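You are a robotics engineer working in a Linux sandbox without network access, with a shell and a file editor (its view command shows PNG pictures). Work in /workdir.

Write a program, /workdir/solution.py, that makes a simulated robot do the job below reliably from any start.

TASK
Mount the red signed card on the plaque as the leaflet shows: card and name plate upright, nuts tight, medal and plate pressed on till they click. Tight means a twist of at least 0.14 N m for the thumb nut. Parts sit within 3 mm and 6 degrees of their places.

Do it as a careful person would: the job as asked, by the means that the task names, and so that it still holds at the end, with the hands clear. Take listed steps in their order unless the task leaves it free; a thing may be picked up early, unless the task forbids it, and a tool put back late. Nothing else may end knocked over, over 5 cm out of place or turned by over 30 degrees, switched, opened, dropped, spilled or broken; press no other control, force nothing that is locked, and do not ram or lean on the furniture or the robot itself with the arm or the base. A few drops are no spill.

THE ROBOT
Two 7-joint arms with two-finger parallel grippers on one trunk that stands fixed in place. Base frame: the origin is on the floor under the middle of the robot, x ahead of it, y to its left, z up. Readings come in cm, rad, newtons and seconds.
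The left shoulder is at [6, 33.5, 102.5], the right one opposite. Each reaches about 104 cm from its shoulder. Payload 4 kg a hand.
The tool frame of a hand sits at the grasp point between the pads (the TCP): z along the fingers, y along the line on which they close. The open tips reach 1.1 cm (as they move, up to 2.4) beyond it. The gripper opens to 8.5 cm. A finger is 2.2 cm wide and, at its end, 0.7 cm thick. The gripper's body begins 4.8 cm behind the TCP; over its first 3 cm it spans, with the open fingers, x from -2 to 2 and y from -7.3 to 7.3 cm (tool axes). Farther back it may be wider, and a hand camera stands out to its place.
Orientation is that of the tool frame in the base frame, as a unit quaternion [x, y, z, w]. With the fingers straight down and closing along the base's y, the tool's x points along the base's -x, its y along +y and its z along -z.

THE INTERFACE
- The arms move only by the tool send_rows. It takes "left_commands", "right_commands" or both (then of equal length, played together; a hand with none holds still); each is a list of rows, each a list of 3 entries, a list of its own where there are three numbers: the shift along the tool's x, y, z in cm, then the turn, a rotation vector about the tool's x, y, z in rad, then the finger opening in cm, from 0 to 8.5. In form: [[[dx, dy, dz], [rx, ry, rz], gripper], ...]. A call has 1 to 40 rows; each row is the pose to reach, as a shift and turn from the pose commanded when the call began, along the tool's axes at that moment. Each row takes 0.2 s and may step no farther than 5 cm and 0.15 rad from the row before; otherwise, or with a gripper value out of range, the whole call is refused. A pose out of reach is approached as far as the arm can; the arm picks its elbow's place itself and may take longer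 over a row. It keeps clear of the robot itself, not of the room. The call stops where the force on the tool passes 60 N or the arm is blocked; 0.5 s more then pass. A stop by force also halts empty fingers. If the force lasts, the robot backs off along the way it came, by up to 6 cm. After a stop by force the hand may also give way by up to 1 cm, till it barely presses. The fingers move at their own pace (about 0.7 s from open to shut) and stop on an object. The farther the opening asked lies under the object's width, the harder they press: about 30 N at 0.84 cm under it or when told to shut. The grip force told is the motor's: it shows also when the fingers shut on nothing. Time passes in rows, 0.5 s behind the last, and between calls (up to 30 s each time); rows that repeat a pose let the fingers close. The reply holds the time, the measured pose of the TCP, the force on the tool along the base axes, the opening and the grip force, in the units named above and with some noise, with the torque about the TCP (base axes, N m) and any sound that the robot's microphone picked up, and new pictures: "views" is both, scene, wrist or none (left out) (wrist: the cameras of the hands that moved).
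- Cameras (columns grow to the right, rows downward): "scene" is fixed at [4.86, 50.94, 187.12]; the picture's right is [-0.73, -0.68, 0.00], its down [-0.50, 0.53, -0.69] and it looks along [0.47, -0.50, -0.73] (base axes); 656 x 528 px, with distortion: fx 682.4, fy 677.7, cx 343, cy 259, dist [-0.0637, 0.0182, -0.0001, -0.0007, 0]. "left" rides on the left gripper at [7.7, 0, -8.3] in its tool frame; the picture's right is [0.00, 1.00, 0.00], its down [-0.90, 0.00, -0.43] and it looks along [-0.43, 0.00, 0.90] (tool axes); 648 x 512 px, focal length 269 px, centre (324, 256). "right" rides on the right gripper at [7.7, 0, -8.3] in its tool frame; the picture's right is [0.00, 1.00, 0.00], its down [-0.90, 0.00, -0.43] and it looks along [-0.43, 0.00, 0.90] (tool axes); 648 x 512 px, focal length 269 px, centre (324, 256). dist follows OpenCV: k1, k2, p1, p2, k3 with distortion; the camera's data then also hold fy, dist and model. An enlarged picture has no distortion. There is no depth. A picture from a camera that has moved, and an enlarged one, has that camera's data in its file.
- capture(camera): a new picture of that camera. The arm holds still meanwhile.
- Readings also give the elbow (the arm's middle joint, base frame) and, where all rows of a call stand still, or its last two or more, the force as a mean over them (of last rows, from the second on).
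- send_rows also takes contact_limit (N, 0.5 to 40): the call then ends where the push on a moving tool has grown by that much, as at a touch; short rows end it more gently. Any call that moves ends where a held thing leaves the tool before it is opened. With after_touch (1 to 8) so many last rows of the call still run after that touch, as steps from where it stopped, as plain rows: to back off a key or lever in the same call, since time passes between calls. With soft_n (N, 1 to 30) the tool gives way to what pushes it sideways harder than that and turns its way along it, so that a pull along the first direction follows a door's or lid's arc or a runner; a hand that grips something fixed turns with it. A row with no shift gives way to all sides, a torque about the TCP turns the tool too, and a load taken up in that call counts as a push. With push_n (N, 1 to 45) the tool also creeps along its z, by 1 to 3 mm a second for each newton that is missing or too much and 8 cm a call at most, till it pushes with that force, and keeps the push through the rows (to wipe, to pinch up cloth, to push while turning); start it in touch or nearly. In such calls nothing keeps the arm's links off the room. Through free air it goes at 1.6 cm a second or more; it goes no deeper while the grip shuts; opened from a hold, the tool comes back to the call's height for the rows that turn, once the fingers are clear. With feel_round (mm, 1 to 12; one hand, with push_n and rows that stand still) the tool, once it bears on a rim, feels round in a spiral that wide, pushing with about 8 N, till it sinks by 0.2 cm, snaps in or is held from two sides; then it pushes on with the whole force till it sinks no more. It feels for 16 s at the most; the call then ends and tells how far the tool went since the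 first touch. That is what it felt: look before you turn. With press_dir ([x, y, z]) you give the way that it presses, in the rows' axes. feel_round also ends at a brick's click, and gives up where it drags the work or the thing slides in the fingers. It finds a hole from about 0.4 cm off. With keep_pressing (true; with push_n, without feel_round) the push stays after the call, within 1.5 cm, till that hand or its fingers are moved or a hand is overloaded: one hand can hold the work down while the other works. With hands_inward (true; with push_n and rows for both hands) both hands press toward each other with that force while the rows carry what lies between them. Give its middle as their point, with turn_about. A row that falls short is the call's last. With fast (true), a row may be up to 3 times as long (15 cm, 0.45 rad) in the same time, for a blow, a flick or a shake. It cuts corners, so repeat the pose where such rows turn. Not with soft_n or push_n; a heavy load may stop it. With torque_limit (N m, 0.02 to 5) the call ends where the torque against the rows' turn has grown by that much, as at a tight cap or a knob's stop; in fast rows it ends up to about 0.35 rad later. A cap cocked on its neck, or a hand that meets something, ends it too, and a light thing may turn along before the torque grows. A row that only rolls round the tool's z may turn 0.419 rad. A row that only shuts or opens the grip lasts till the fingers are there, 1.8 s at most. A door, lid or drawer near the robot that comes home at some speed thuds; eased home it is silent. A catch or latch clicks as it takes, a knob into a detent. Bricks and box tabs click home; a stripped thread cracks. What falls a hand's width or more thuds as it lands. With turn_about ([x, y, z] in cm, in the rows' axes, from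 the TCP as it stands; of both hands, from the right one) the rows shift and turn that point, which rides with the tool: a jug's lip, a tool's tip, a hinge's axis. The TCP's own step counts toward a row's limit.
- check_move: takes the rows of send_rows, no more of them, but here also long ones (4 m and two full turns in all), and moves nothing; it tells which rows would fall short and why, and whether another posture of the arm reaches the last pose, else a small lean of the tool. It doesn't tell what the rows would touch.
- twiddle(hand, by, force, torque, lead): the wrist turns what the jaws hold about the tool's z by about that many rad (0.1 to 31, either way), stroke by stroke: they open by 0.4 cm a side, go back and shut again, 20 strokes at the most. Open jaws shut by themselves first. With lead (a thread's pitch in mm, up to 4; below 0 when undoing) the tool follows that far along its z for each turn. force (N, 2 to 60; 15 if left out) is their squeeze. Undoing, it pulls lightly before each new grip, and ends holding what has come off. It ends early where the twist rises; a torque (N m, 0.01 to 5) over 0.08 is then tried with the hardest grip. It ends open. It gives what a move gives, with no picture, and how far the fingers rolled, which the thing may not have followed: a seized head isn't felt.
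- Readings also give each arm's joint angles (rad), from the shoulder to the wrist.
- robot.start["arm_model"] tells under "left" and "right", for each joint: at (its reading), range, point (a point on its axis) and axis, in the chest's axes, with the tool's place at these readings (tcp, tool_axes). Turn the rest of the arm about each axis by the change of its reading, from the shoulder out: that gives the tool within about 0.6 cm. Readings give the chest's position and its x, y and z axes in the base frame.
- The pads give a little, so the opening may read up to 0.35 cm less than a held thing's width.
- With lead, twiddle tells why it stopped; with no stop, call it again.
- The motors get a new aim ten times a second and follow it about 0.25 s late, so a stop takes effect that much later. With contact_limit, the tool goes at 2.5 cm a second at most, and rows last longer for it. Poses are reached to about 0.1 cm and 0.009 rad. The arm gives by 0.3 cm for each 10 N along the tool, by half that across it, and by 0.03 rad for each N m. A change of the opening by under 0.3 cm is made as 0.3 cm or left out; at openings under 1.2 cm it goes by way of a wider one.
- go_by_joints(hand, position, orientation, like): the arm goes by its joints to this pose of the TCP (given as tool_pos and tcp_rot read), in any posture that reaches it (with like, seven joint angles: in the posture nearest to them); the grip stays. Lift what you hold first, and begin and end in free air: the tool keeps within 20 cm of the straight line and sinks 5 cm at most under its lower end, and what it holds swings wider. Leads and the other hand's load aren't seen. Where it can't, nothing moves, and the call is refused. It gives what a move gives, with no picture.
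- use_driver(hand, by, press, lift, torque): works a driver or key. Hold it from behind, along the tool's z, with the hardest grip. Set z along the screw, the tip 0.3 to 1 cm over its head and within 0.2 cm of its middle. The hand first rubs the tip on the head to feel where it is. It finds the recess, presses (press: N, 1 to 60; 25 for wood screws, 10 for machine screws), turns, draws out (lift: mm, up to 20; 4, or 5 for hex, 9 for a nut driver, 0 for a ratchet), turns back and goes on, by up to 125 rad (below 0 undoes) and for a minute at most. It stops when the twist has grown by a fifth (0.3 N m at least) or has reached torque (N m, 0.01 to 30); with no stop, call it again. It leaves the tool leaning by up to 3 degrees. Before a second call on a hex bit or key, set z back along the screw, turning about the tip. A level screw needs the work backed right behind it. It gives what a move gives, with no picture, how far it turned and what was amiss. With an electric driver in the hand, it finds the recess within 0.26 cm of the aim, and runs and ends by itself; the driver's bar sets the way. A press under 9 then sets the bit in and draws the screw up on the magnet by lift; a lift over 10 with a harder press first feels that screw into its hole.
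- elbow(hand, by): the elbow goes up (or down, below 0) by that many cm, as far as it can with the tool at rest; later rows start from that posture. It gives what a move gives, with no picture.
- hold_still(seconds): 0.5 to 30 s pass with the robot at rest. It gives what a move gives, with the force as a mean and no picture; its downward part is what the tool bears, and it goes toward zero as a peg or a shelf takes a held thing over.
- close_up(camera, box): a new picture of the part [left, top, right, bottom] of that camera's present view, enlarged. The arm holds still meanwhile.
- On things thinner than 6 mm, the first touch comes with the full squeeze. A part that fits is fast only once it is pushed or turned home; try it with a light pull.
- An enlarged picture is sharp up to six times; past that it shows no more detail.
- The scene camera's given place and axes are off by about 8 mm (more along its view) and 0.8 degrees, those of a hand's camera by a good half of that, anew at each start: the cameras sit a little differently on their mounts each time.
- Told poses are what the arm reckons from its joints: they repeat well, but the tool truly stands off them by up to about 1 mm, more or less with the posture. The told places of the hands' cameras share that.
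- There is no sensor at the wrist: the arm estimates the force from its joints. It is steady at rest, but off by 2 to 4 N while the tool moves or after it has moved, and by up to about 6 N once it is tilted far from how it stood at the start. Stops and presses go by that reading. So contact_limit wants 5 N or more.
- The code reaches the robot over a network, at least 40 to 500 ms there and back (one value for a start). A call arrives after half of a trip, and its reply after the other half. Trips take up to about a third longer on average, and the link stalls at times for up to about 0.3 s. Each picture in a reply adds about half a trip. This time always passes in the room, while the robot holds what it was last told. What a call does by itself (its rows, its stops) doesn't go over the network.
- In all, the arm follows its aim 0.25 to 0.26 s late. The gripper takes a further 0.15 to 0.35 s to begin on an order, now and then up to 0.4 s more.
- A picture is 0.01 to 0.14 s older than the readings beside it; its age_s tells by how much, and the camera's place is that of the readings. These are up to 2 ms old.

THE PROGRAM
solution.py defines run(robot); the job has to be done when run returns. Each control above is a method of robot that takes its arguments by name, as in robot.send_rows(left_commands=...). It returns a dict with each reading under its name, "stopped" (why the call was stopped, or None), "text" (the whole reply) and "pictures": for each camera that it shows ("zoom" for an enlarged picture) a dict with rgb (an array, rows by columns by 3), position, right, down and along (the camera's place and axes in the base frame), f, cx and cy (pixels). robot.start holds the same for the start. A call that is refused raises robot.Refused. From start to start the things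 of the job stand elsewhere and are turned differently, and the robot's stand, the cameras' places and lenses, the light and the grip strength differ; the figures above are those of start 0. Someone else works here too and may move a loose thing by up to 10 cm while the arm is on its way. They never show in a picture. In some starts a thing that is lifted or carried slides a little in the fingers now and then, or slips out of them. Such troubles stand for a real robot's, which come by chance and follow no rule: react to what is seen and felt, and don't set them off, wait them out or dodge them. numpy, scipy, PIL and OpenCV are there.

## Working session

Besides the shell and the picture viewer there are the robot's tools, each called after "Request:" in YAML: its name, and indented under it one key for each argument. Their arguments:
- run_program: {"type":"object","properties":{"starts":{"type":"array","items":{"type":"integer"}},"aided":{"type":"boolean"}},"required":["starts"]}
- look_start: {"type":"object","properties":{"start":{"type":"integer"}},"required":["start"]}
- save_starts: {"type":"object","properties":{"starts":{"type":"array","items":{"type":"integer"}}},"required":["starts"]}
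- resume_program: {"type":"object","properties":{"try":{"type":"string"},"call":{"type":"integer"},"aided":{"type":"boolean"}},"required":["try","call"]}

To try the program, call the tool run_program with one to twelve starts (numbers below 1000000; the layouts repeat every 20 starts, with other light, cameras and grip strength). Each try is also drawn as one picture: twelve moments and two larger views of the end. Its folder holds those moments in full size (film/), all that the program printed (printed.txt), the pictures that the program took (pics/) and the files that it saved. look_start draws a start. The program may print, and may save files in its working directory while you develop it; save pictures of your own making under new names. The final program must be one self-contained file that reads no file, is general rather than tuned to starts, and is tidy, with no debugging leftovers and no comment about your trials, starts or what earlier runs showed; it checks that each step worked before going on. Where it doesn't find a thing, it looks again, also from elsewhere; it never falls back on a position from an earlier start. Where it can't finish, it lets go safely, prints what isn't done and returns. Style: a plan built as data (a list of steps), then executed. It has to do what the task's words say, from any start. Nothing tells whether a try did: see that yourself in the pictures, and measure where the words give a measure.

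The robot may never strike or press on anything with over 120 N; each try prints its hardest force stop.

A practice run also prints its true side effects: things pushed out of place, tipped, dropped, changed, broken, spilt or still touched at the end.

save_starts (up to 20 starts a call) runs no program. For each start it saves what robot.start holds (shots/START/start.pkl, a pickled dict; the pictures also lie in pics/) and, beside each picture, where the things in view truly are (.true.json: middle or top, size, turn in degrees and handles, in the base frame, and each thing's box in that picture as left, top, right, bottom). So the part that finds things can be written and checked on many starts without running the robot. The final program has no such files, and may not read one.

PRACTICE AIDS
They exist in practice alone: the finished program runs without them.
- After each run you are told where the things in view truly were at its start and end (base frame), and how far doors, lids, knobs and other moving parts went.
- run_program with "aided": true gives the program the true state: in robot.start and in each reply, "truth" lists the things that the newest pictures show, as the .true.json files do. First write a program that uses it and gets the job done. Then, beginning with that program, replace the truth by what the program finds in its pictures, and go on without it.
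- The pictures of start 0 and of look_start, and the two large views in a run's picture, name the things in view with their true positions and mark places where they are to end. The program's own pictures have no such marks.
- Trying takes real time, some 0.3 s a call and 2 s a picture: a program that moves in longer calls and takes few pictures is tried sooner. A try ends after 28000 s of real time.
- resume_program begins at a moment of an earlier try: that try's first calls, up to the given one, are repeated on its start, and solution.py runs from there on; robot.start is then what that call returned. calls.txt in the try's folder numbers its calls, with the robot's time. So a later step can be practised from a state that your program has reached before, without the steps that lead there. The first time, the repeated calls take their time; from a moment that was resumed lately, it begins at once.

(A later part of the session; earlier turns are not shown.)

View /workdir/tmp/leaf.png

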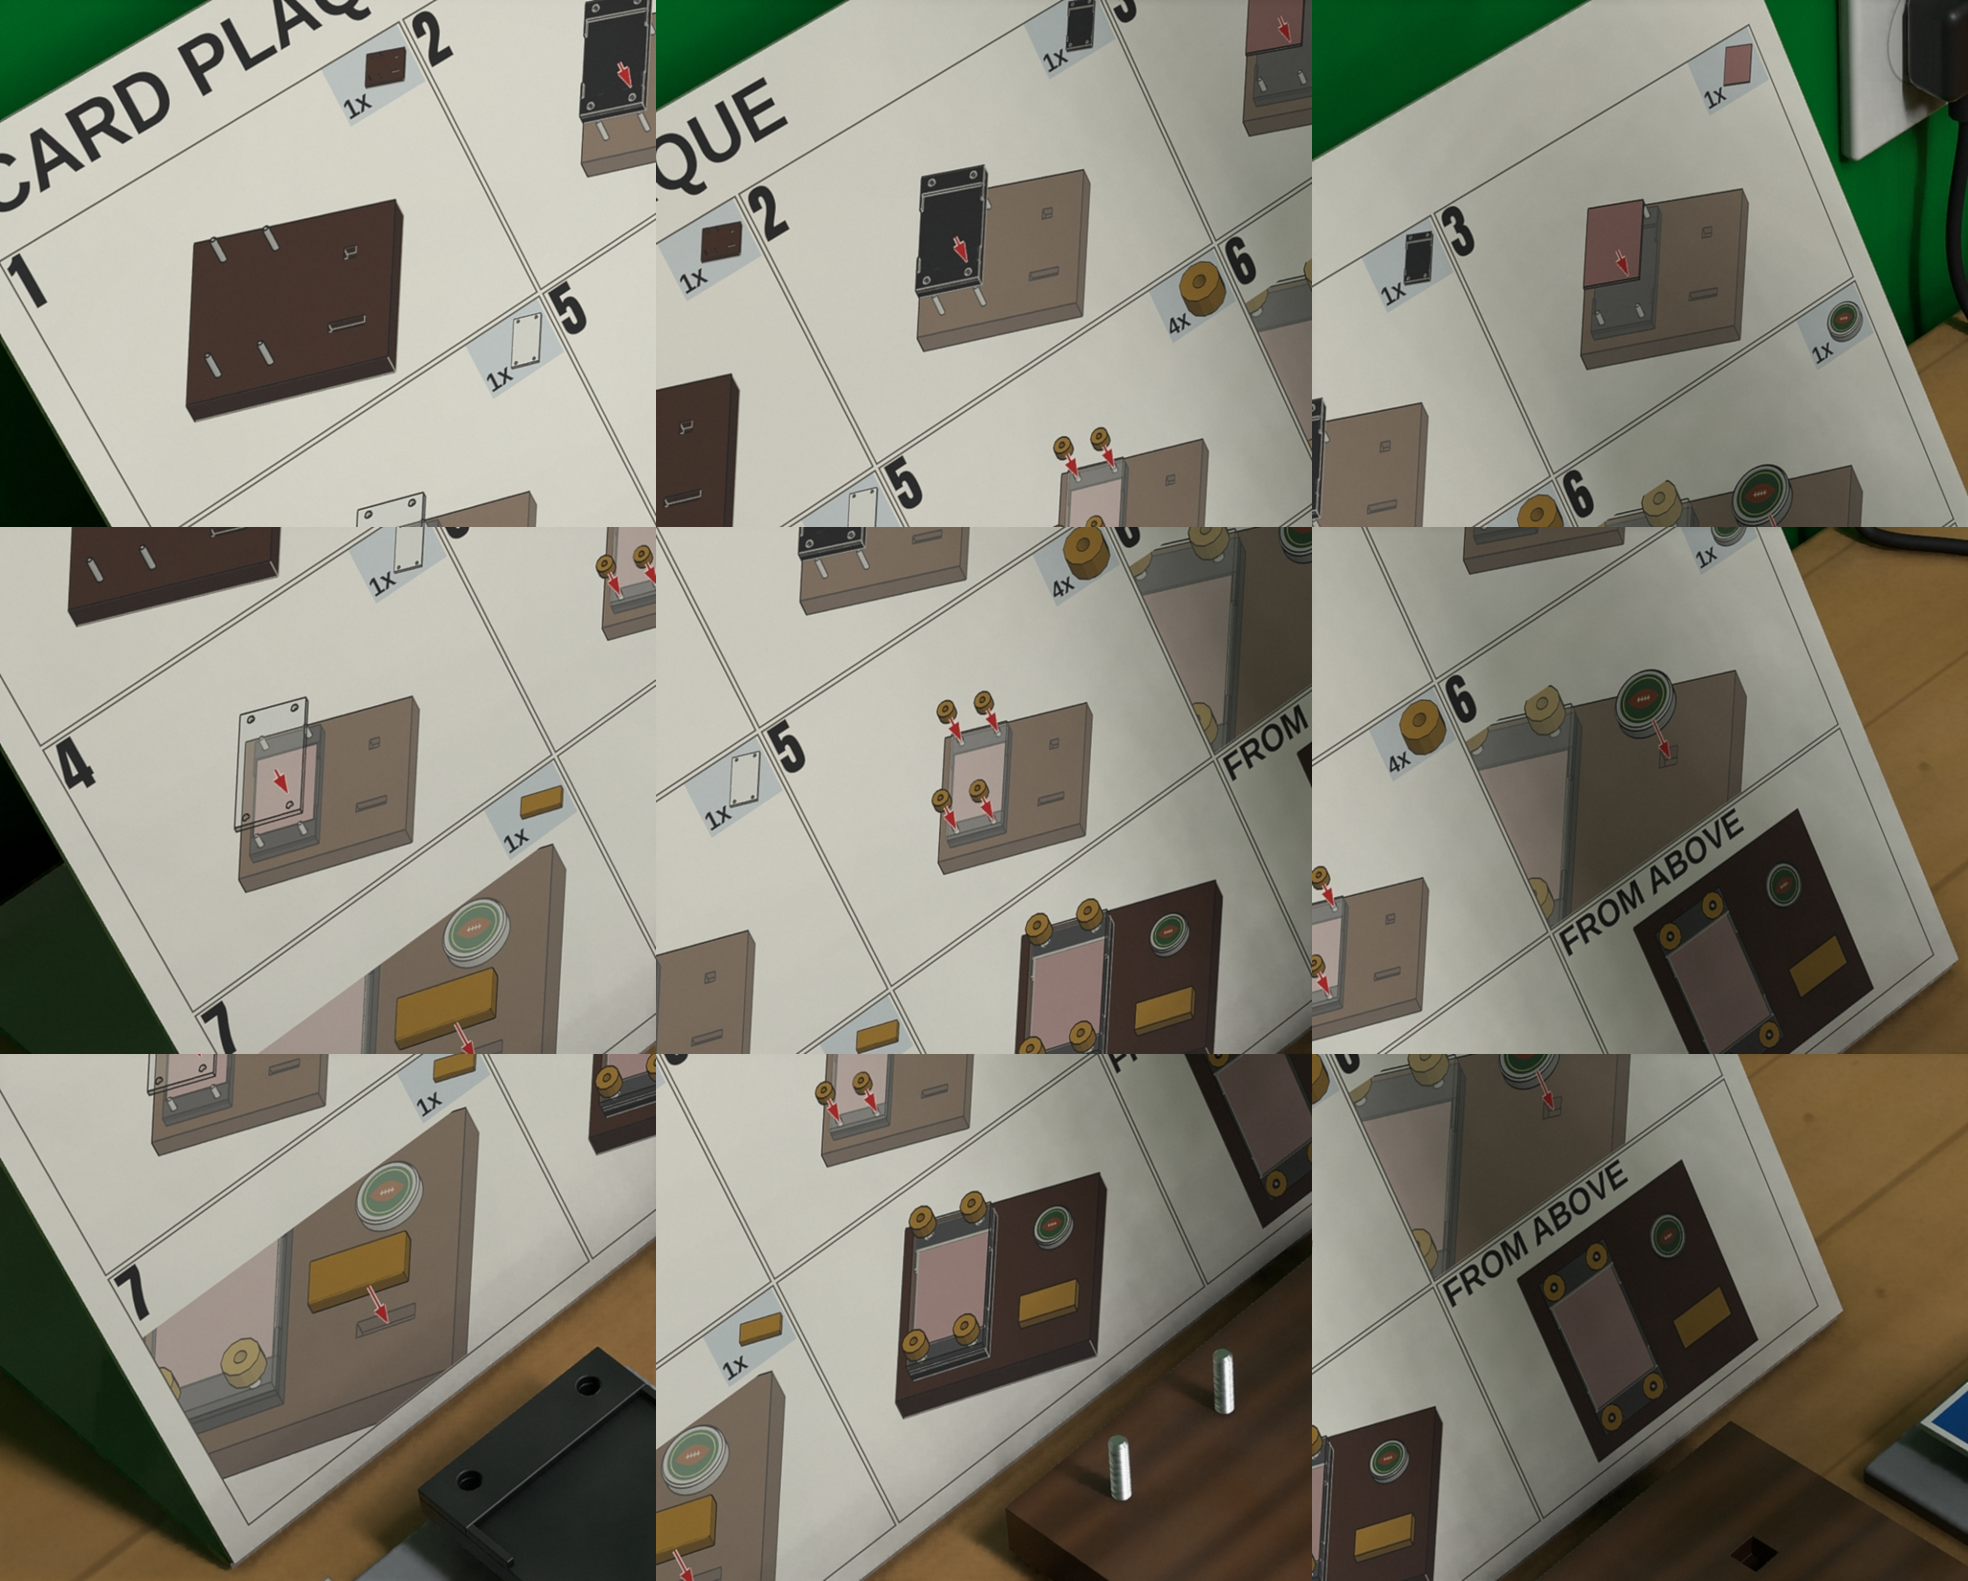

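View /workdir/tmp/parts.png

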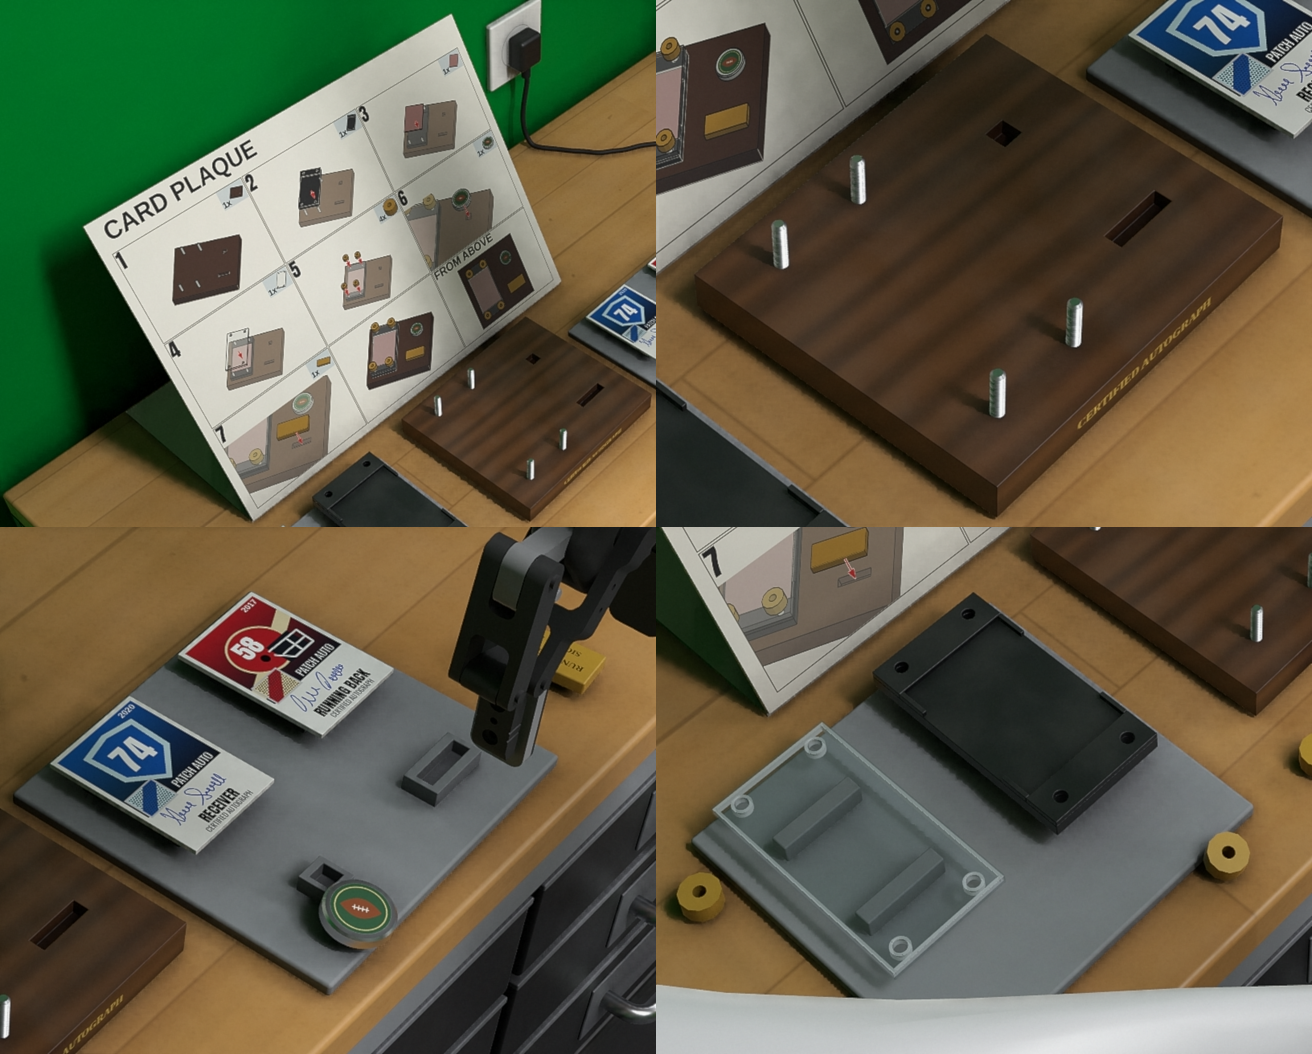

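View /workdir/tmp/sc6.png

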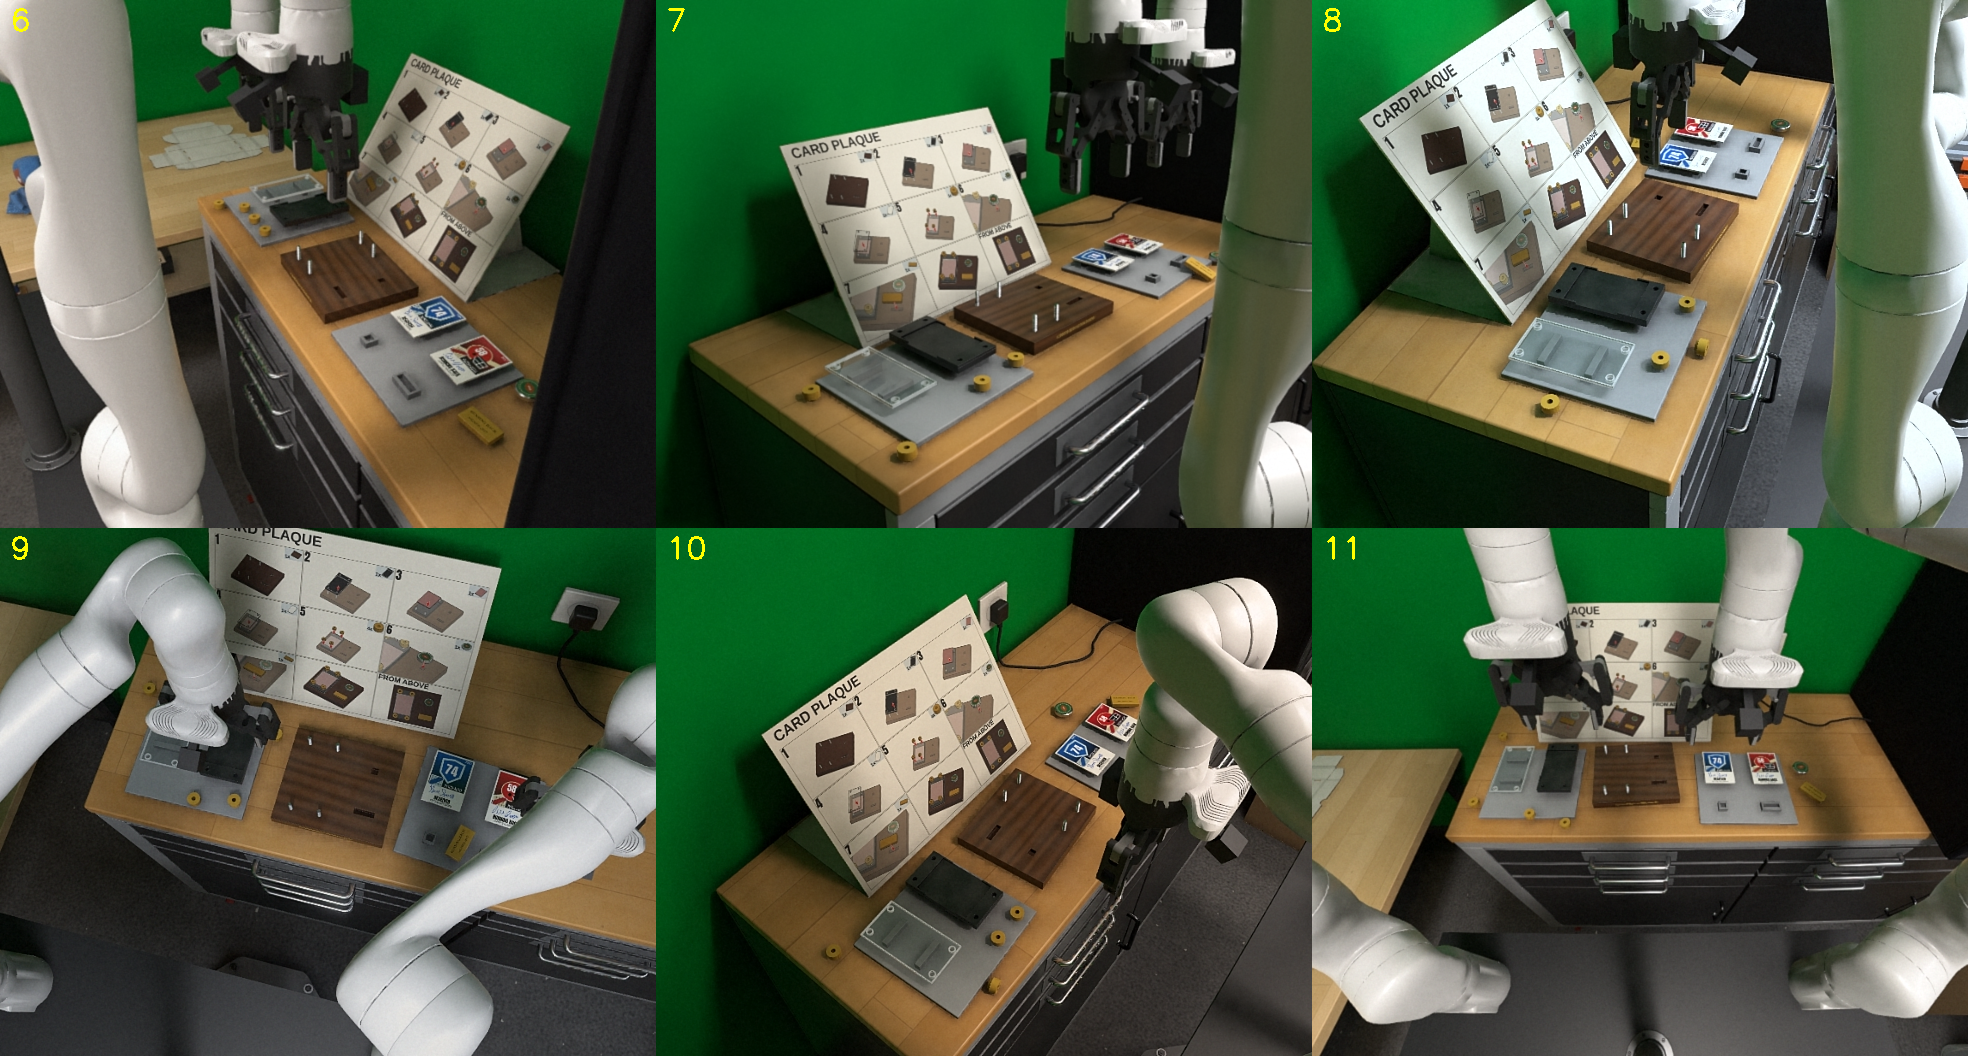

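View /workdir/tmp/sc12.png

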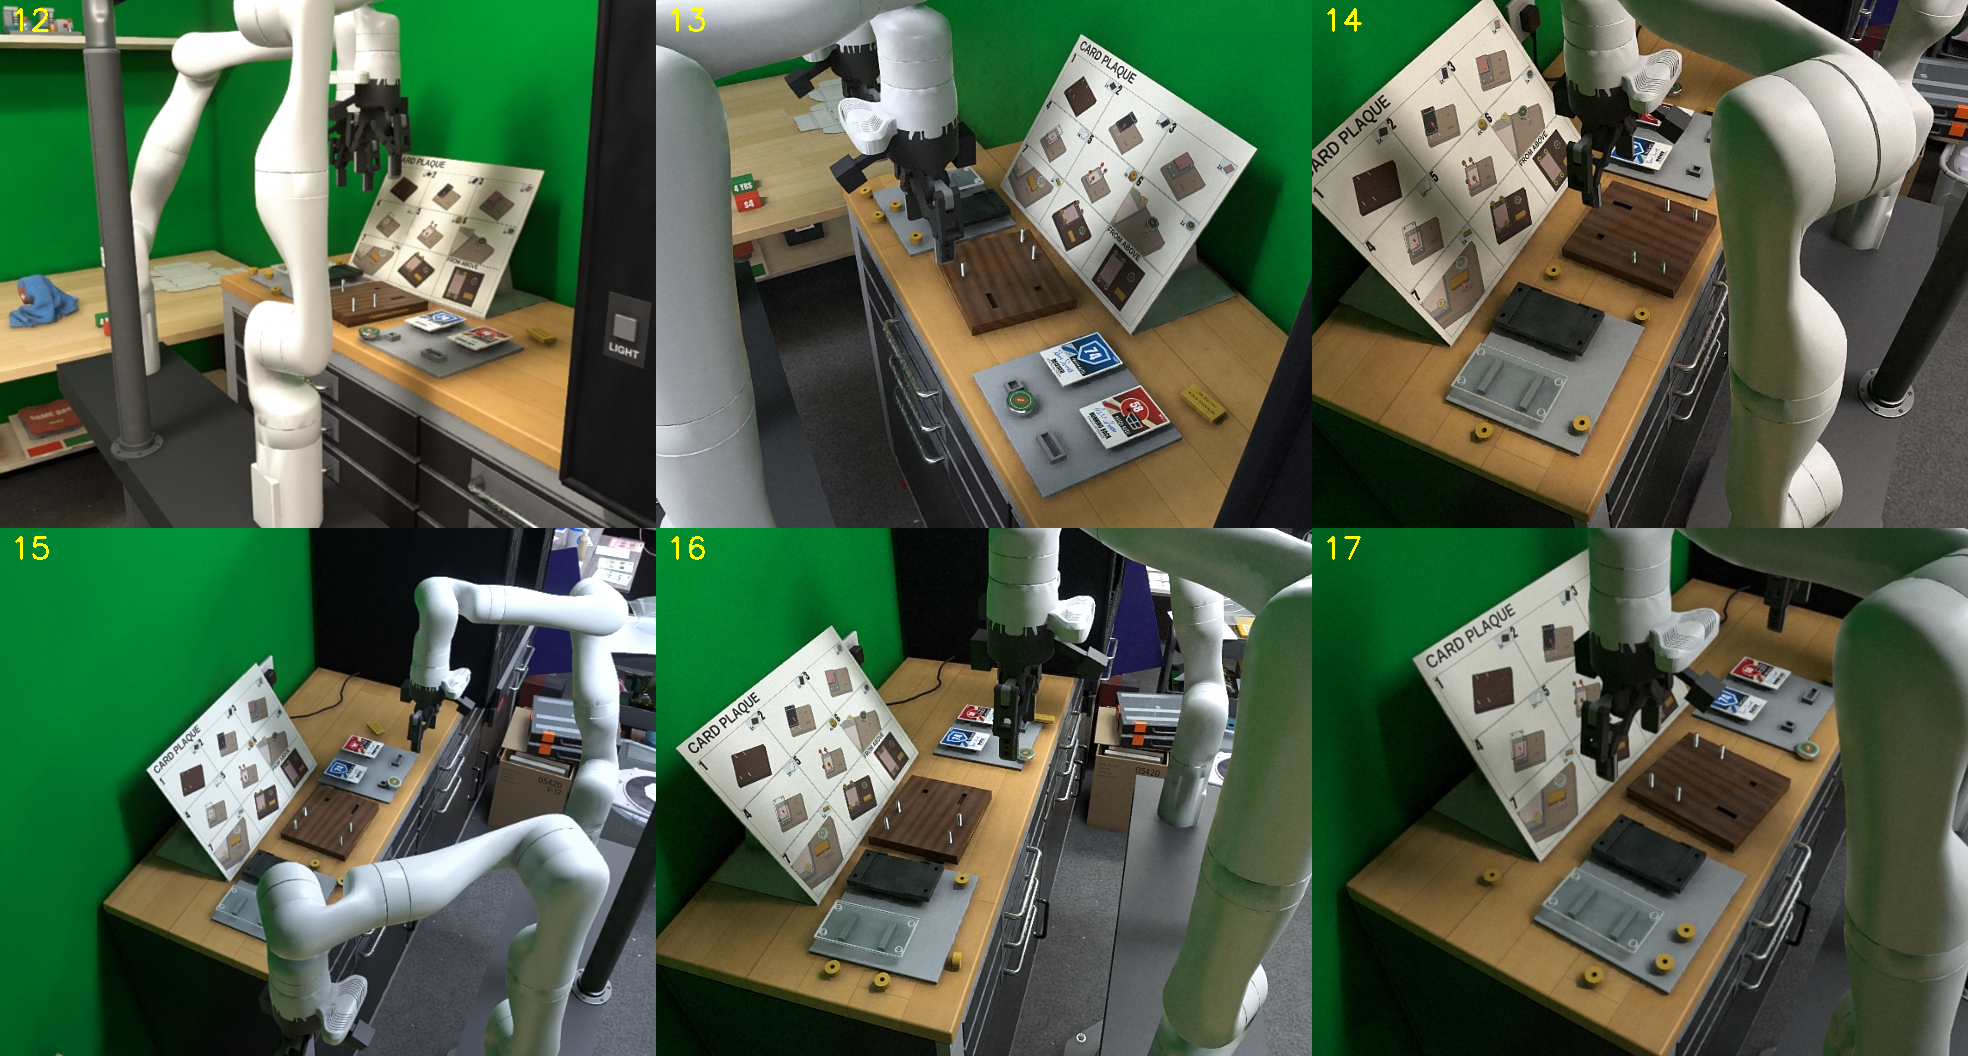

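View /workdir/runs/003_start0/film.png

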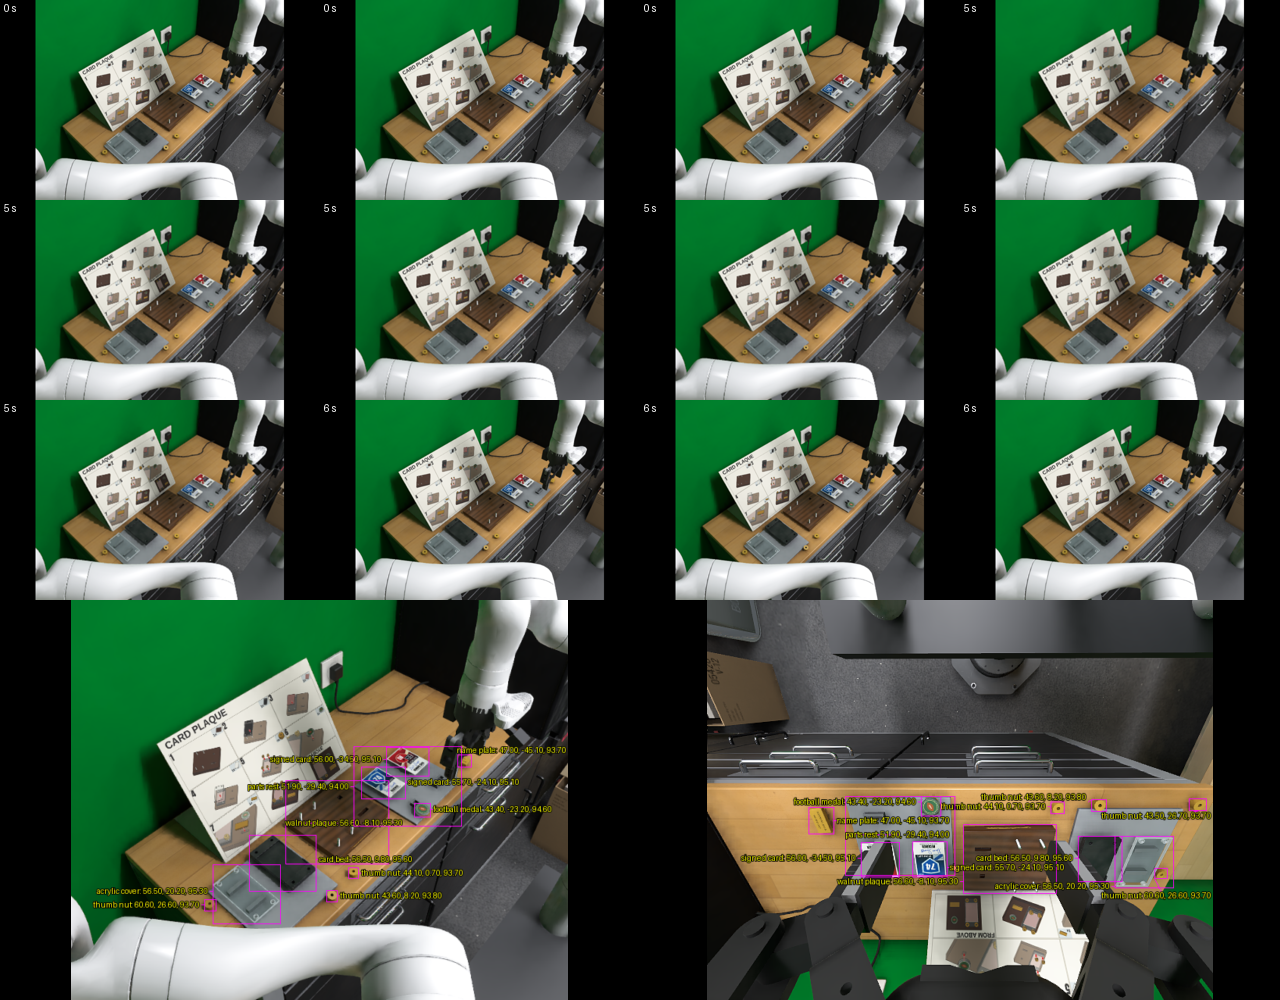

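```bash
cd /workdir; cat > tmp/truth.py <<'EOF'
import json,pickle,numpy as np
def things(s):
    seen={}
    for c in ('scene','left','right'):
        t=json.load(open(f'/workdir/shots/{s}/pics/000_{c}.true.json'))
        for x in t['things']: seen[(x['name'],tuple(x.get('centre',[0])))]=x
    return [seen[k] for k in sorted(seen)]
def start(s): return pickle.load(open(f'/workdir/shots/{s}/start.pkl','rb'))
EOF
python3 -c "
import sys; sys.path.insert(0,'tmp')
from truth import *
from scipy.spatial.transform import Rotation as R
for s in range(20):
    d=start(s)
    o=[]
    for h in ('left','right'):
        p=d['pictures'][h]; Rm=R.from_quat(d[h+'_tcp_rot']).as_matrix()
        o.append((p['rgb'].shape[:2],p['f'],p['cx'],p['cy'],'dist' in p,np.round(Rm.T@(p['position']-d[h+'_tool_pos']),2).tolist(),np.round(Rm.T@p['along'],2).tolist()))
    print(s,*o[0],'|',*o[1][:2],o[1][5])
for s in range(20):
    T=things(s); L=np.array([6,33.5]);Rr=np.array([6,-33.5])
    o=''
    for x in T:
        if x['name'].split()[0] in ('walnut','acrylic','thumb','football','name') or x['name']=='card bed':
            c=np.array(x['centre'][:2]); o+=' %s %d/%d'%(x['name'][:3],np.linalg.norm(c-L),np.linalg.norm(c-Rr))
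    print(s,o)
"
```

```text
0 (512, 648) 268.6 324.0 256.0 False [7.65, -0.07, -8.37] [-0.43, 0.0, 0.9] | (512, 648) 268.6 [7.71, 0.03, -8.39]
1 (512, 648) 268.6 324.0 256.0 False [7.72, 0.06, -8.36] [-0.43, 0.0, 0.9] | (512, 648) 268.6 [7.64, -0.03, -8.39]
2 (512, 648) 268.6 324.0 256.0 False [7.65, 0.07, -8.34] [-0.43, 0.0, 0.9] | (512, 648) 268.6 [7.65, -0.01, -8.38]
3 (512, 648) 268.6 324.0 256.0 False [7.61, -0.01, -8.34] [-0.43, 0.0, 0.9] | (512, 648) 268.6 [7.73, -0.05, -8.4]
4 (512, 648) 268.6 324.0 256.0 False [7.76, -0.06, -8.36] [-0.43, 0.0, 0.9] | (512, 648) 268.6 [7.66, 0.03, -8.42]
5 (512, 648) 268.6 324.0 256.0 False [7.75, -0.01, -8.39] [-0.43, 0.0, 0.9] | (512, 648) 268.6 [7.65, 0.02, -8.42]
6 (512, 648) 268.6 324.0 256.0 False [7.65, 0.02, -8.36] [-0.43, 0.0, 0.9] | (512, 648) 268.6 [7.69, -0.03, -8.42]
7 (512, 648) 268.6 324.0 256.0 False [7.73, -0.02, -8.35] [-0.43, 0.0, 0.9] | (512, 648) 268.6 [7.7, 0.03, -8.38]
8 (512, 648) 268.6 324.0 256.0 False [7.64, 0.07, -8.36] [-0.43, -0.0, 0.9] | (512, 648) 268.6 [7.68, -0.01, -8.34]
9 (512, 648) 268.6 324.0 256.0 False [7.71, 0.06, -8.37] [-0.43, -0.0, 0.9] | (512, 648) 268.6 [7.69, -0.04, -8.39]
10 (512, 648) 268.6 324.0 256.0 False [7.76, -0.03, -8.36] [-0.43, 0.0, 0.9] | (512, 648) 268.6 [7.7, 0.04, -8.4]
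11 (512, 648) 268.6 324.0 256.0 False [7.6, -0.04, -8.33] [-0.43, 0.0, 0.9] | (512, 648) 268.6 [7.72, 0.01, -8.38]
12 (512, 648) 268.6 324.0 256.0 False [7.64, -0.05, -8.35] [-0.43, -0.0, 0.9] | (512, 648) 268.6 [7.72, 0.05, -8.39]
13 (512, 648) 268.6 324.0 256.0 False [7.73, 0.05, -8.34] [-0.43, 0.0, 0.9] | (512, 648) 268.6 [7.66, -0.05, -8.36]
14 (512, 648) 268.6 324.0 256.0 False [7.63, -0.02, -8.34] [-0.43, 0.0, 0.9] | (512, 648) 268.6 [7.72, -0.02, -8.35]
15 (512, 648) 268.6 324.0 256.0 False [7.64, -0.03, -8.34] [-0.43, 0.0, 0.9] | (512, 648) 268.6 [7.72, 0.01, -8.36]
16 (512, 648) 268.6 324.0 256.0 False [7.74, 0.02, -8.35] [-0.43, 0.0, 0.9] | (512, 648) 268.6 [7.63, 0.02, -8.4]
17 (512, 648) 268.6 324.0 256.0 False [7.68, 0.09, -8.33] [-0.43, 0.0, 0.9] | (512, 648) 268.6 [7.66, -0.06, -8.4]
18 (512, 648) 268.6 324.0 256.0 False [7.74, -0.09, -8.34] [-0.43, 0.0, 0.9] | (512, 648) 268.6 [7.72, 0.03, -8.39]
19 (512, 648) 268.6 324.0 256.0 False [7.7, -0.06, -8.35] [-0.43, -0.0, 0.9] | (512, 648) 268.6 [7.69, 0.07, -8.36]
0  acr 52/73 car 55/66 foo 67/38 nam 88/42 thu 38/70 thu 45/56 thu 50/51 thu 55/81 wal 65/56
1  acr 39/60 car 45/52 foo 68/26 nam 89/38 thu 30/50 thu 28/55 thu 42/41 thu 36/48 wal 58/38
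2  acr 47/70 car 51/62 foo 75/35 nam 84/34 thu 36/59 thu 33/66 thu 40/53 thu 36/70 wal 60/50
3  acr 60/72 car 64/65 foo 79/43 nam 85/43 thu 52/51 thu 46/64 thu 54/59 thu 51/75 wal 71/56
4  acr 40/79 car 41/70 foo 70/32 nam 59/36 thu 28/64 thu 28/79 thu 33/59 thu 41/85 wal 46/54
5  acr 40/79 car 41/70 foo 75/52 nam 60/30 thu 28/66 thu 30/78 thu 32/63 thu 40/85 wal 46/56
6  acr 41/73 car 44/65 foo 85/47 nam 82/38 thu 27/68 thu 32/65 thu 34/61 thu 36/57 wal 53/48
7  acr 45/82 car 46/73 foo 73/33 nam 65/34 thu 34/82 thu 36/70 thu 38/65 thu 51/90 wal 51/59
8  acr 36/68 car 40/59 foo 77/25 nam 74/47 thu 27/55 thu 28/61 thu 33/52 thu 35/74 wal 50/45
9  acr 49/66 car 53/59 foo 92/41 nam 77/37 thu 43/54 thu 48/50 thu 60/58 thu 53/75 wal 63/46
10  acr 49/83 car 51/76 foo 81/61 nam 82/52 thu 36/74 thu 41/71 thu 42/67 thu 58/94 wal 56/63
11  acr 40/75 car 42/66 foo 79/41 nam 76/34 thu 31/56 thu 30/64 thu 32/77 thu 51/86 wal 50/53
12  acr 37/64 car 42/55 foo 59/25 nam 85/46 thu 32/49 thu 26/63 thu 29/59 thu 47/72 wal 52/42
13  acr 46/74 car 49/66 foo 68/36 nam 88/55 thu 34/64 thu 32/71 thu 41/58 thu 37/66 wal 56/53
14  acr 35/72 car 38/64 foo 79/39 nam 72/29 thu 31/53 thu 24/69 thu 35/78 thu 45/59 wal 45/45
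15  acr 56/80 car 58/73 foo 70/45 nam 93/57 thu 48/61 thu 45/72 thu 45/79 thu 55/65 wal 64/60
16  acr 45/78 car 47/70 foo 61/36 nam 74/33 thu 32/72 thu 39/62 thu 40/81 thu 47/84 wal 54/58
17  acr 34/71 car 36/62 foo 52/30 nam 71/24 thu 24/64 thu 24/69 thu 30/76 thu 49/81 wal 44/48
18  acr 47/70 car 51/62 foo 68/33 nam 91/50 thu 39/60 thu 36/70 thu 41/57 thu 50/54 wal 59/46
19  acr 51/81 car 52/73 foo 65/47 nam 86/52 thu 41/60 thu 38/68 thu 37/79 thu 41/77 wal 56/57
```

```bash
cd /workdir
cat > lib0.py <<'EOF'
import numpy as np, cv2, pickle
from scipy.spatial.transform import Rotation as Rot
def Rdown(camdir, pitch=0.0):
    x=np.array([np.cos(camdir),np.sin(camdir),0]); z=np.array([0,0,-1.]); y=np.cross(z,x)
    return np.c_[x,y,z]@Rot.from_rotvec([0,pitch,0]).as_matrix()
class Arm:
    def __init__(s,robot,h):
        s.r=robot; s.h=h; s.up(robot.start); s.g=s.op
    def up(s,d):
        s.last=d
        s.p=np.array(d[s.h+'_tool_pos'],float); s.R=Rot.from_quat(d[s.h+'_tcp_rot']).as_matrix(); s.q=np.array(d[s.h+'_joint angles']); s.op=min(8.5,d[s.h+'_opening']); s.f=np.array(d[s.h+'_wrist_force'])
        return d
    def rows(s,rows,**k):
        return s.up(s.r.send_rows(**{s.h+'_commands':rows},**k))
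    def move(s,p=None,R=None,g=None,step=4.0,hold=0,**k):
        p=s.p if p is None else np.array(p,float); R=s.R if R is None else R
        if g is not None: s.g=g
        d=s.R.T@(p-s.p); w=Rot.from_matrix(s.R.T@R).as_rotvec()
        n=max(1,int(np.ceil(max(np.linalg.norm(d)/step,np.linalg.norm(w)/0.14))))
        if n+hold>40:
            s.move(s.p+(p-s.p)/2,s.R@Rot.from_rotvec(w/2).as_matrix(),g,step,0,**k); return s.move(p,R,g,step,hold,**k)
        rows=[[(d*min(i,n)/n).tolist(),(w*min(i,n)/n).tolist(),s.g] for i in range(1,n+1+hold)]
        return s.rows(rows,**k)
    def roll(s,a):
        n=int(np.ceil(abs(a)/0.4))
        return s.rows([[[0,0,0],[0,0,a*i/n],s.g] for i in range(1,n+1)])
    def campos(s,c,R):
        return np.array(c)-R@np.array([7.7,0,-8.35])
    def zoom(s,X,half):
        C=s.p+s.R@np.array([7.7,0,-8.35]); A=s.R@np.array([[0,1,0],[-.9034,0,-.4288],[-.4288,0,.9034]]).T
        v=A.T@(np.array(X)-C); u=268.6*v[:2]/v[2]+[324,256]; hw=max(54,268.6*half/v[2]); hh=hw*512/648
        box=[int(max(0,u[0]-hw)),int(max(0,u[1]-hh)),int(min(648,u[0]+hw)),int(min(512,u[1]+hh))]
        return s.r.close_up(camera=s.h,box=box)
EOF
cat > solution.py <<'EOF'
import sys; sys.path.insert(0,'/workdir')
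from lib0 import *
import os,time
def run(robot):
    print(os.getcwd(), [k for k in dir(robot) if k[0]!='_'])
    L=Arm(robot,'left'); R=Arm(robot,'right')
    log=[]
    def shot(a,name,X=None,half=None):
        r=robot.capture(camera=a.h) if X is None else a.zoom(X,half)
        p=list(r['pictures'].values())[0]
        cv2.imwrite(name+'.png',p['rgb'][:,:,::-1])
        log.append((name,a.h,a.last[a.h+'_tool_pos'],a.last[a.h+'_tcp_rot'],a.q,p))
        off=a.R.T@(p['position']-a.p)
        print(name,a.p,a.q,np.round(off,3),np.round(a.R.T@p['along'],4),np.round(a.R.T@p['right'],4),p['f'])
        return r
    r=R.move([40,-28,112],Rdown(np.pi)); print(r['text']); print({k:v for k,v in r.items() if k not in('text','truth')})
    r=shot(R,'r_over'); print(r.keys(), r['text'])
    r=robot.check_move(right_commands=[[[-40,0,10],[0,0,0],8.5],[[-10,0,10],[0,0,-1.5],8.5],[[-10,0,10],[0,0,1.5],8.5]]); print({k:v for k,v in r.items() if k not in('truth',)})
    R.move(R.campos([43.4,-23.2,110],Rdown(np.pi)),Rdown(np.pi)); shot(R,'medal',[43.4,-23.2,95],3); shot(R,'medal_w')
    R.move([43.4,-23.2,101]); shot(R,'medal2',[43.4,-23.2,95],3)
    R.move([43,-28,105]);R.move([47,-45,105],Rdown(np.pi*.8)); R.move([47,-45,101]); shot(R,'plate',[47,-45.1,94],4)
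    R.move([47,-45,105]); R.move([56,-34.5,105],Rdown(np.pi*.8)); shot(R,'card',[56,-34.5,95.3],7)
    R.move([54,-8,108],Rdown(np.pi)); shot(R,'plq_w'); shot(R,'stud',[51,-4,96],4); shot(R,'slot',[52,-13,95],4);shot(R,'sq',[60.5,-13,95],4)
    R.move([35,-30,118]); 
    print(robot.check_move(left_commands=[[[-10,-50,0],[0,0,0],8.5]])['text'])
    L.move([36,40,120]); L.roll(2.5); print(L.q); L.roll(2.5); print(L.q); 
    L.move([45,15,112],Rdown(np.pi)); shot(L,'l_over')
    L.move([56.5,9.8,105]); shot(L,'bed',[56.5,9.8,96],9); shot(L,'bed2',[56.5,12.8,96],4); shot(L,'bed3',[51,11.8,96],3)
    L.move([56.5,20.2,105]); shot(L,'cover',[56.5,20.2,95.6],9);shot(L,'cover2',[51,22.2,95.6],3)
    L.move([43.6,8.2,105]);L.move([43.6,8.2,101]); shot(L,'nut',[43.6,8.2,94],2)
    pickle.dump(log,open('log.pkl','wb'))
EOF
```

```text
(no output)
```

Request:
run_program:
  starts: [0]
  aided: true

```text
start 0: the program ran to its end; ended at 44 s after 37 calls; force stops 0; side effects: none; picture: runs/004_start0/film.png
truly, at the start (base frame, cm): walnut plaque middle [56.6, -8.1, 95.3], turned -89.0 degrees; card bed middle [56.5, 9.8, 95.6], turned -90.0 degrees; signed card middle [56.0, -34.5, 95.1], turned -89.0 degrees; acrylic cover middle [56.5, 20.2, 95.3], turned -90.0 degrees; thumb nut middle [60.6, 26.6, 93.7], turned 81.0 degrees; thumb nut middle [43.5, 26.7, 93.7], turned -90.0 degrees; thumb nut middle [43.6, 8.2, 93.8], turned -44.0 degrees; thumb nut middle [44.1, 0.7, 93.7], turned -173.0 degrees; football medal middle [43.4, -23.2, 94.6], turned -150.0 degrees; name plate middle [47.0, -45.1, 93.7], turned 6.0 degrees; signed card middle [55.7, -24.1, 95.1], turned -89.0 degrees; parts rest middle [51.9, -29.4, 94.0], turned -89.0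 degrees
truly, at the end (base frame, cm): walnut plaque middle [56.6, -8.1, 95.3], turned -89.0 degrees; card bed middle [56.5, 9.8, 95.6], turned -90.0 degrees; signed card middle [56.0, -34.5, 95.1], turned -89.0 degrees; acrylic cover middle [56.5, 20.2, 95.3], turned -90.0 degrees; thumb nut middle [60.6, 26.6, 93.7], turned 81.0 degrees; thumb nut middle [43.5, 26.7, 93.7], turned -90.0 degrees; thumb nut middle [43.6, 8.2, 93.8], turned -44.0 degrees; thumb nut middle [44.1, 0.7, 93.7], turned -173.0 degrees; football medal middle [43.4, -23.2, 94.6], turned -150.0 degrees; name plate middle [47.0, -45.1, 93.7], turned 6.0 degrees; parts rest middle [54.1, 15.0, 94.0], turned -90.0 degrees; third cabinet shallow drawer middle [56.3, -5.7, 81.3], slid to 0.0 (shut 0.0, open 32.0); parts rest middle [51.9, -29.4, 94.0], turned -89.0 degrees; signed card middle [55.7, -24.1, 95.1], turned -89.0 degrees; third cabinet tool drawer middle [56.1, -5.7, 72.9], slid to 0.0 (shut 0.0, open 32.0); card plaque leaflet middle [76.2, -3.6, 106.3], turned -90.0 degrees
truly, parts that move: third cabinet shallow drawer slides from 0 (shut) to 320 (open) mm: 0 at the start, 0 to 0 on the way, 0 at the end; third cabinet tool drawer slides from 0 (shut) to 320 (open) mm: 0 at the start, 0 to 0 on the way, 0 at the end; light tent button slides from 0 (shut) to 2 (open) mm: -0 at the start, -0 to -0 on the way, -0 at the end; second cabinet shallow drawer slides from 0 (shut) to 320 (open) mm: 0 at the start, 0 to 0 on the way, 0 at the end; second cabinet tool drawer slides from 0 (shut) to 320 (open) mm: 0 at the start, 0 to 0 on the way, 0 at the end
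[-4.258e-01  6.000e-04  9.047e-01] [-8.e-04  1.e+00 -1.e-03] 1599.0
plate [ 46.97 -44.92 101.04] [ 0.031  0.323  0.428  1.611 -0.133  1.236  2.936] [ 7.716 -0.013 -8.379] [-0.4297 -0.0013  0.9029] [-1.2e-03  1.0e+00  9.0e-04] 1389.1
card [ 56.04 -34.51 105.  ] [ 0.19   0.475  0.38   1.246 -0.175  1.454  2.686] [ 7.734e+00 -6.000e-03 -8.391e+00] [-4.291e-01 -5.000e-04  9.032e-01] [-2.e-04  1.e+00  5.e-04] 906.5
plq_w [ 54.05  -8.06 108.02] [ 0.552  0.567  0.155  0.972 -0.082  1.606  2.716] [ 7.733 -0.021 -8.415] [-0.4285  0.0019  0.9036] [-1.0e-04  1.0e+00 -2.1e-03] 268.6
stud [ 54.05  -8.06 108.02] [ 0.552  0.567  0.155  0.972 -0.082  1.606  2.716] [ 7.743 -0.011 -8.426] [-0.4286  0.0022  0.9035] [-1.0e-04  1.0e+00 -2.5e-03] 1611.5
slot [ 54.05  -8.06 108.02] [ 0.552  0.567  0.155  0.972 -0.082  1.606  2.716] [ 7.743 -0.021 -8.416] [-0.4285  0.0021  0.9036] [-2.0e-04  1.0e+00 -2.4e-03] 1611.5
sq [ 54.05  -8.06 108.02] [ 0.552  0.567  0.155  0.972 -0.082  1.606  2.716] [ 7.743 -0.021 -8.416] [-0.4285  0.002   0.9036] [-2.0e-04  1.0e+00 -2.3e-03] 1611.5
left hand would fall short: row 1 (row 1: joint 6, 7 at its end (1 is at the shoulder); short by 7.1 cm and 0.0 rad; another posture of the arm reaches the last pose)
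[ 0.194 -0.014  0.419  1.377  0.007  1.775 -0.414]
[ 0.183 -0.014  0.414  1.377  0.003  1.775  2.091]
l_over [ 45.03  14.98 111.89] [ 0.538  0.278  0.148  1.297 -0.037  1.573  2.751] [ 7.65  -0.015 -8.35 ] [-4.287e-01  3.000e-04  9.035e-01] [1.7e-03 1.0e+00 4.0e-04] 268.6
bed [ 56.54   9.86 105.03] [ 0.506  0.616  0.162  0.984 -0.089  1.553  2.772] [ 7.743 -0.08  -8.29 ] [-4.318e-01 -6.000e-04  9.020e-01] [0.e+00 1.e+00 8.e-04] 684.2
bed2 [ 56.54   9.86 105.03] [ 0.506  0.616  0.162  0.984 -0.089  1.553  2.772] [ 7.763 -0.07  -8.3  ] [-4.324e-01 -7.000e-04  9.017e-01] [1.e-04 1.e+00 8.e-04] 1540.2
bed3 [ 56.54   9.86 105.03] [ 0.506  0.616  0.162  0.984 -0.089  1.553  2.772] [ 7.763 -0.07  -8.31 ] [-4.325e-01 -8.000e-04  9.017e-01] [1.e-04 1.e+00 1.e-03] 1611.5
cover [ 56.45  20.19 104.97] [ 0.347  0.517  0.18   1.159 -0.087  1.475  2.962] [ 7.63  -0.083 -8.36 ] [-0.4284  0.0025  0.9036] [-2.0e-04  1.0e+00 -2.8e-03] 694.5
cover2 [ 56.45  20.19 104.97] [ 0.347  0.517  0.18   1.159 -0.087  1.475  2.962] [ 7.63  -0.083 -8.34 ] [-0.4282  0.003   0.9037] [ 0.      1.     -0.0032] 1611.5
nut [ 43.64   8.16 100.99] [ 0.663  0.37   0.115  1.517 -0.04   1.26   2.599] [ 7.697 -0.05  -8.365] [-4.304e-01 -8.000e-04  9.027e-01] [0.e+00 1.e+00 9.e-04] 1599.0
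```

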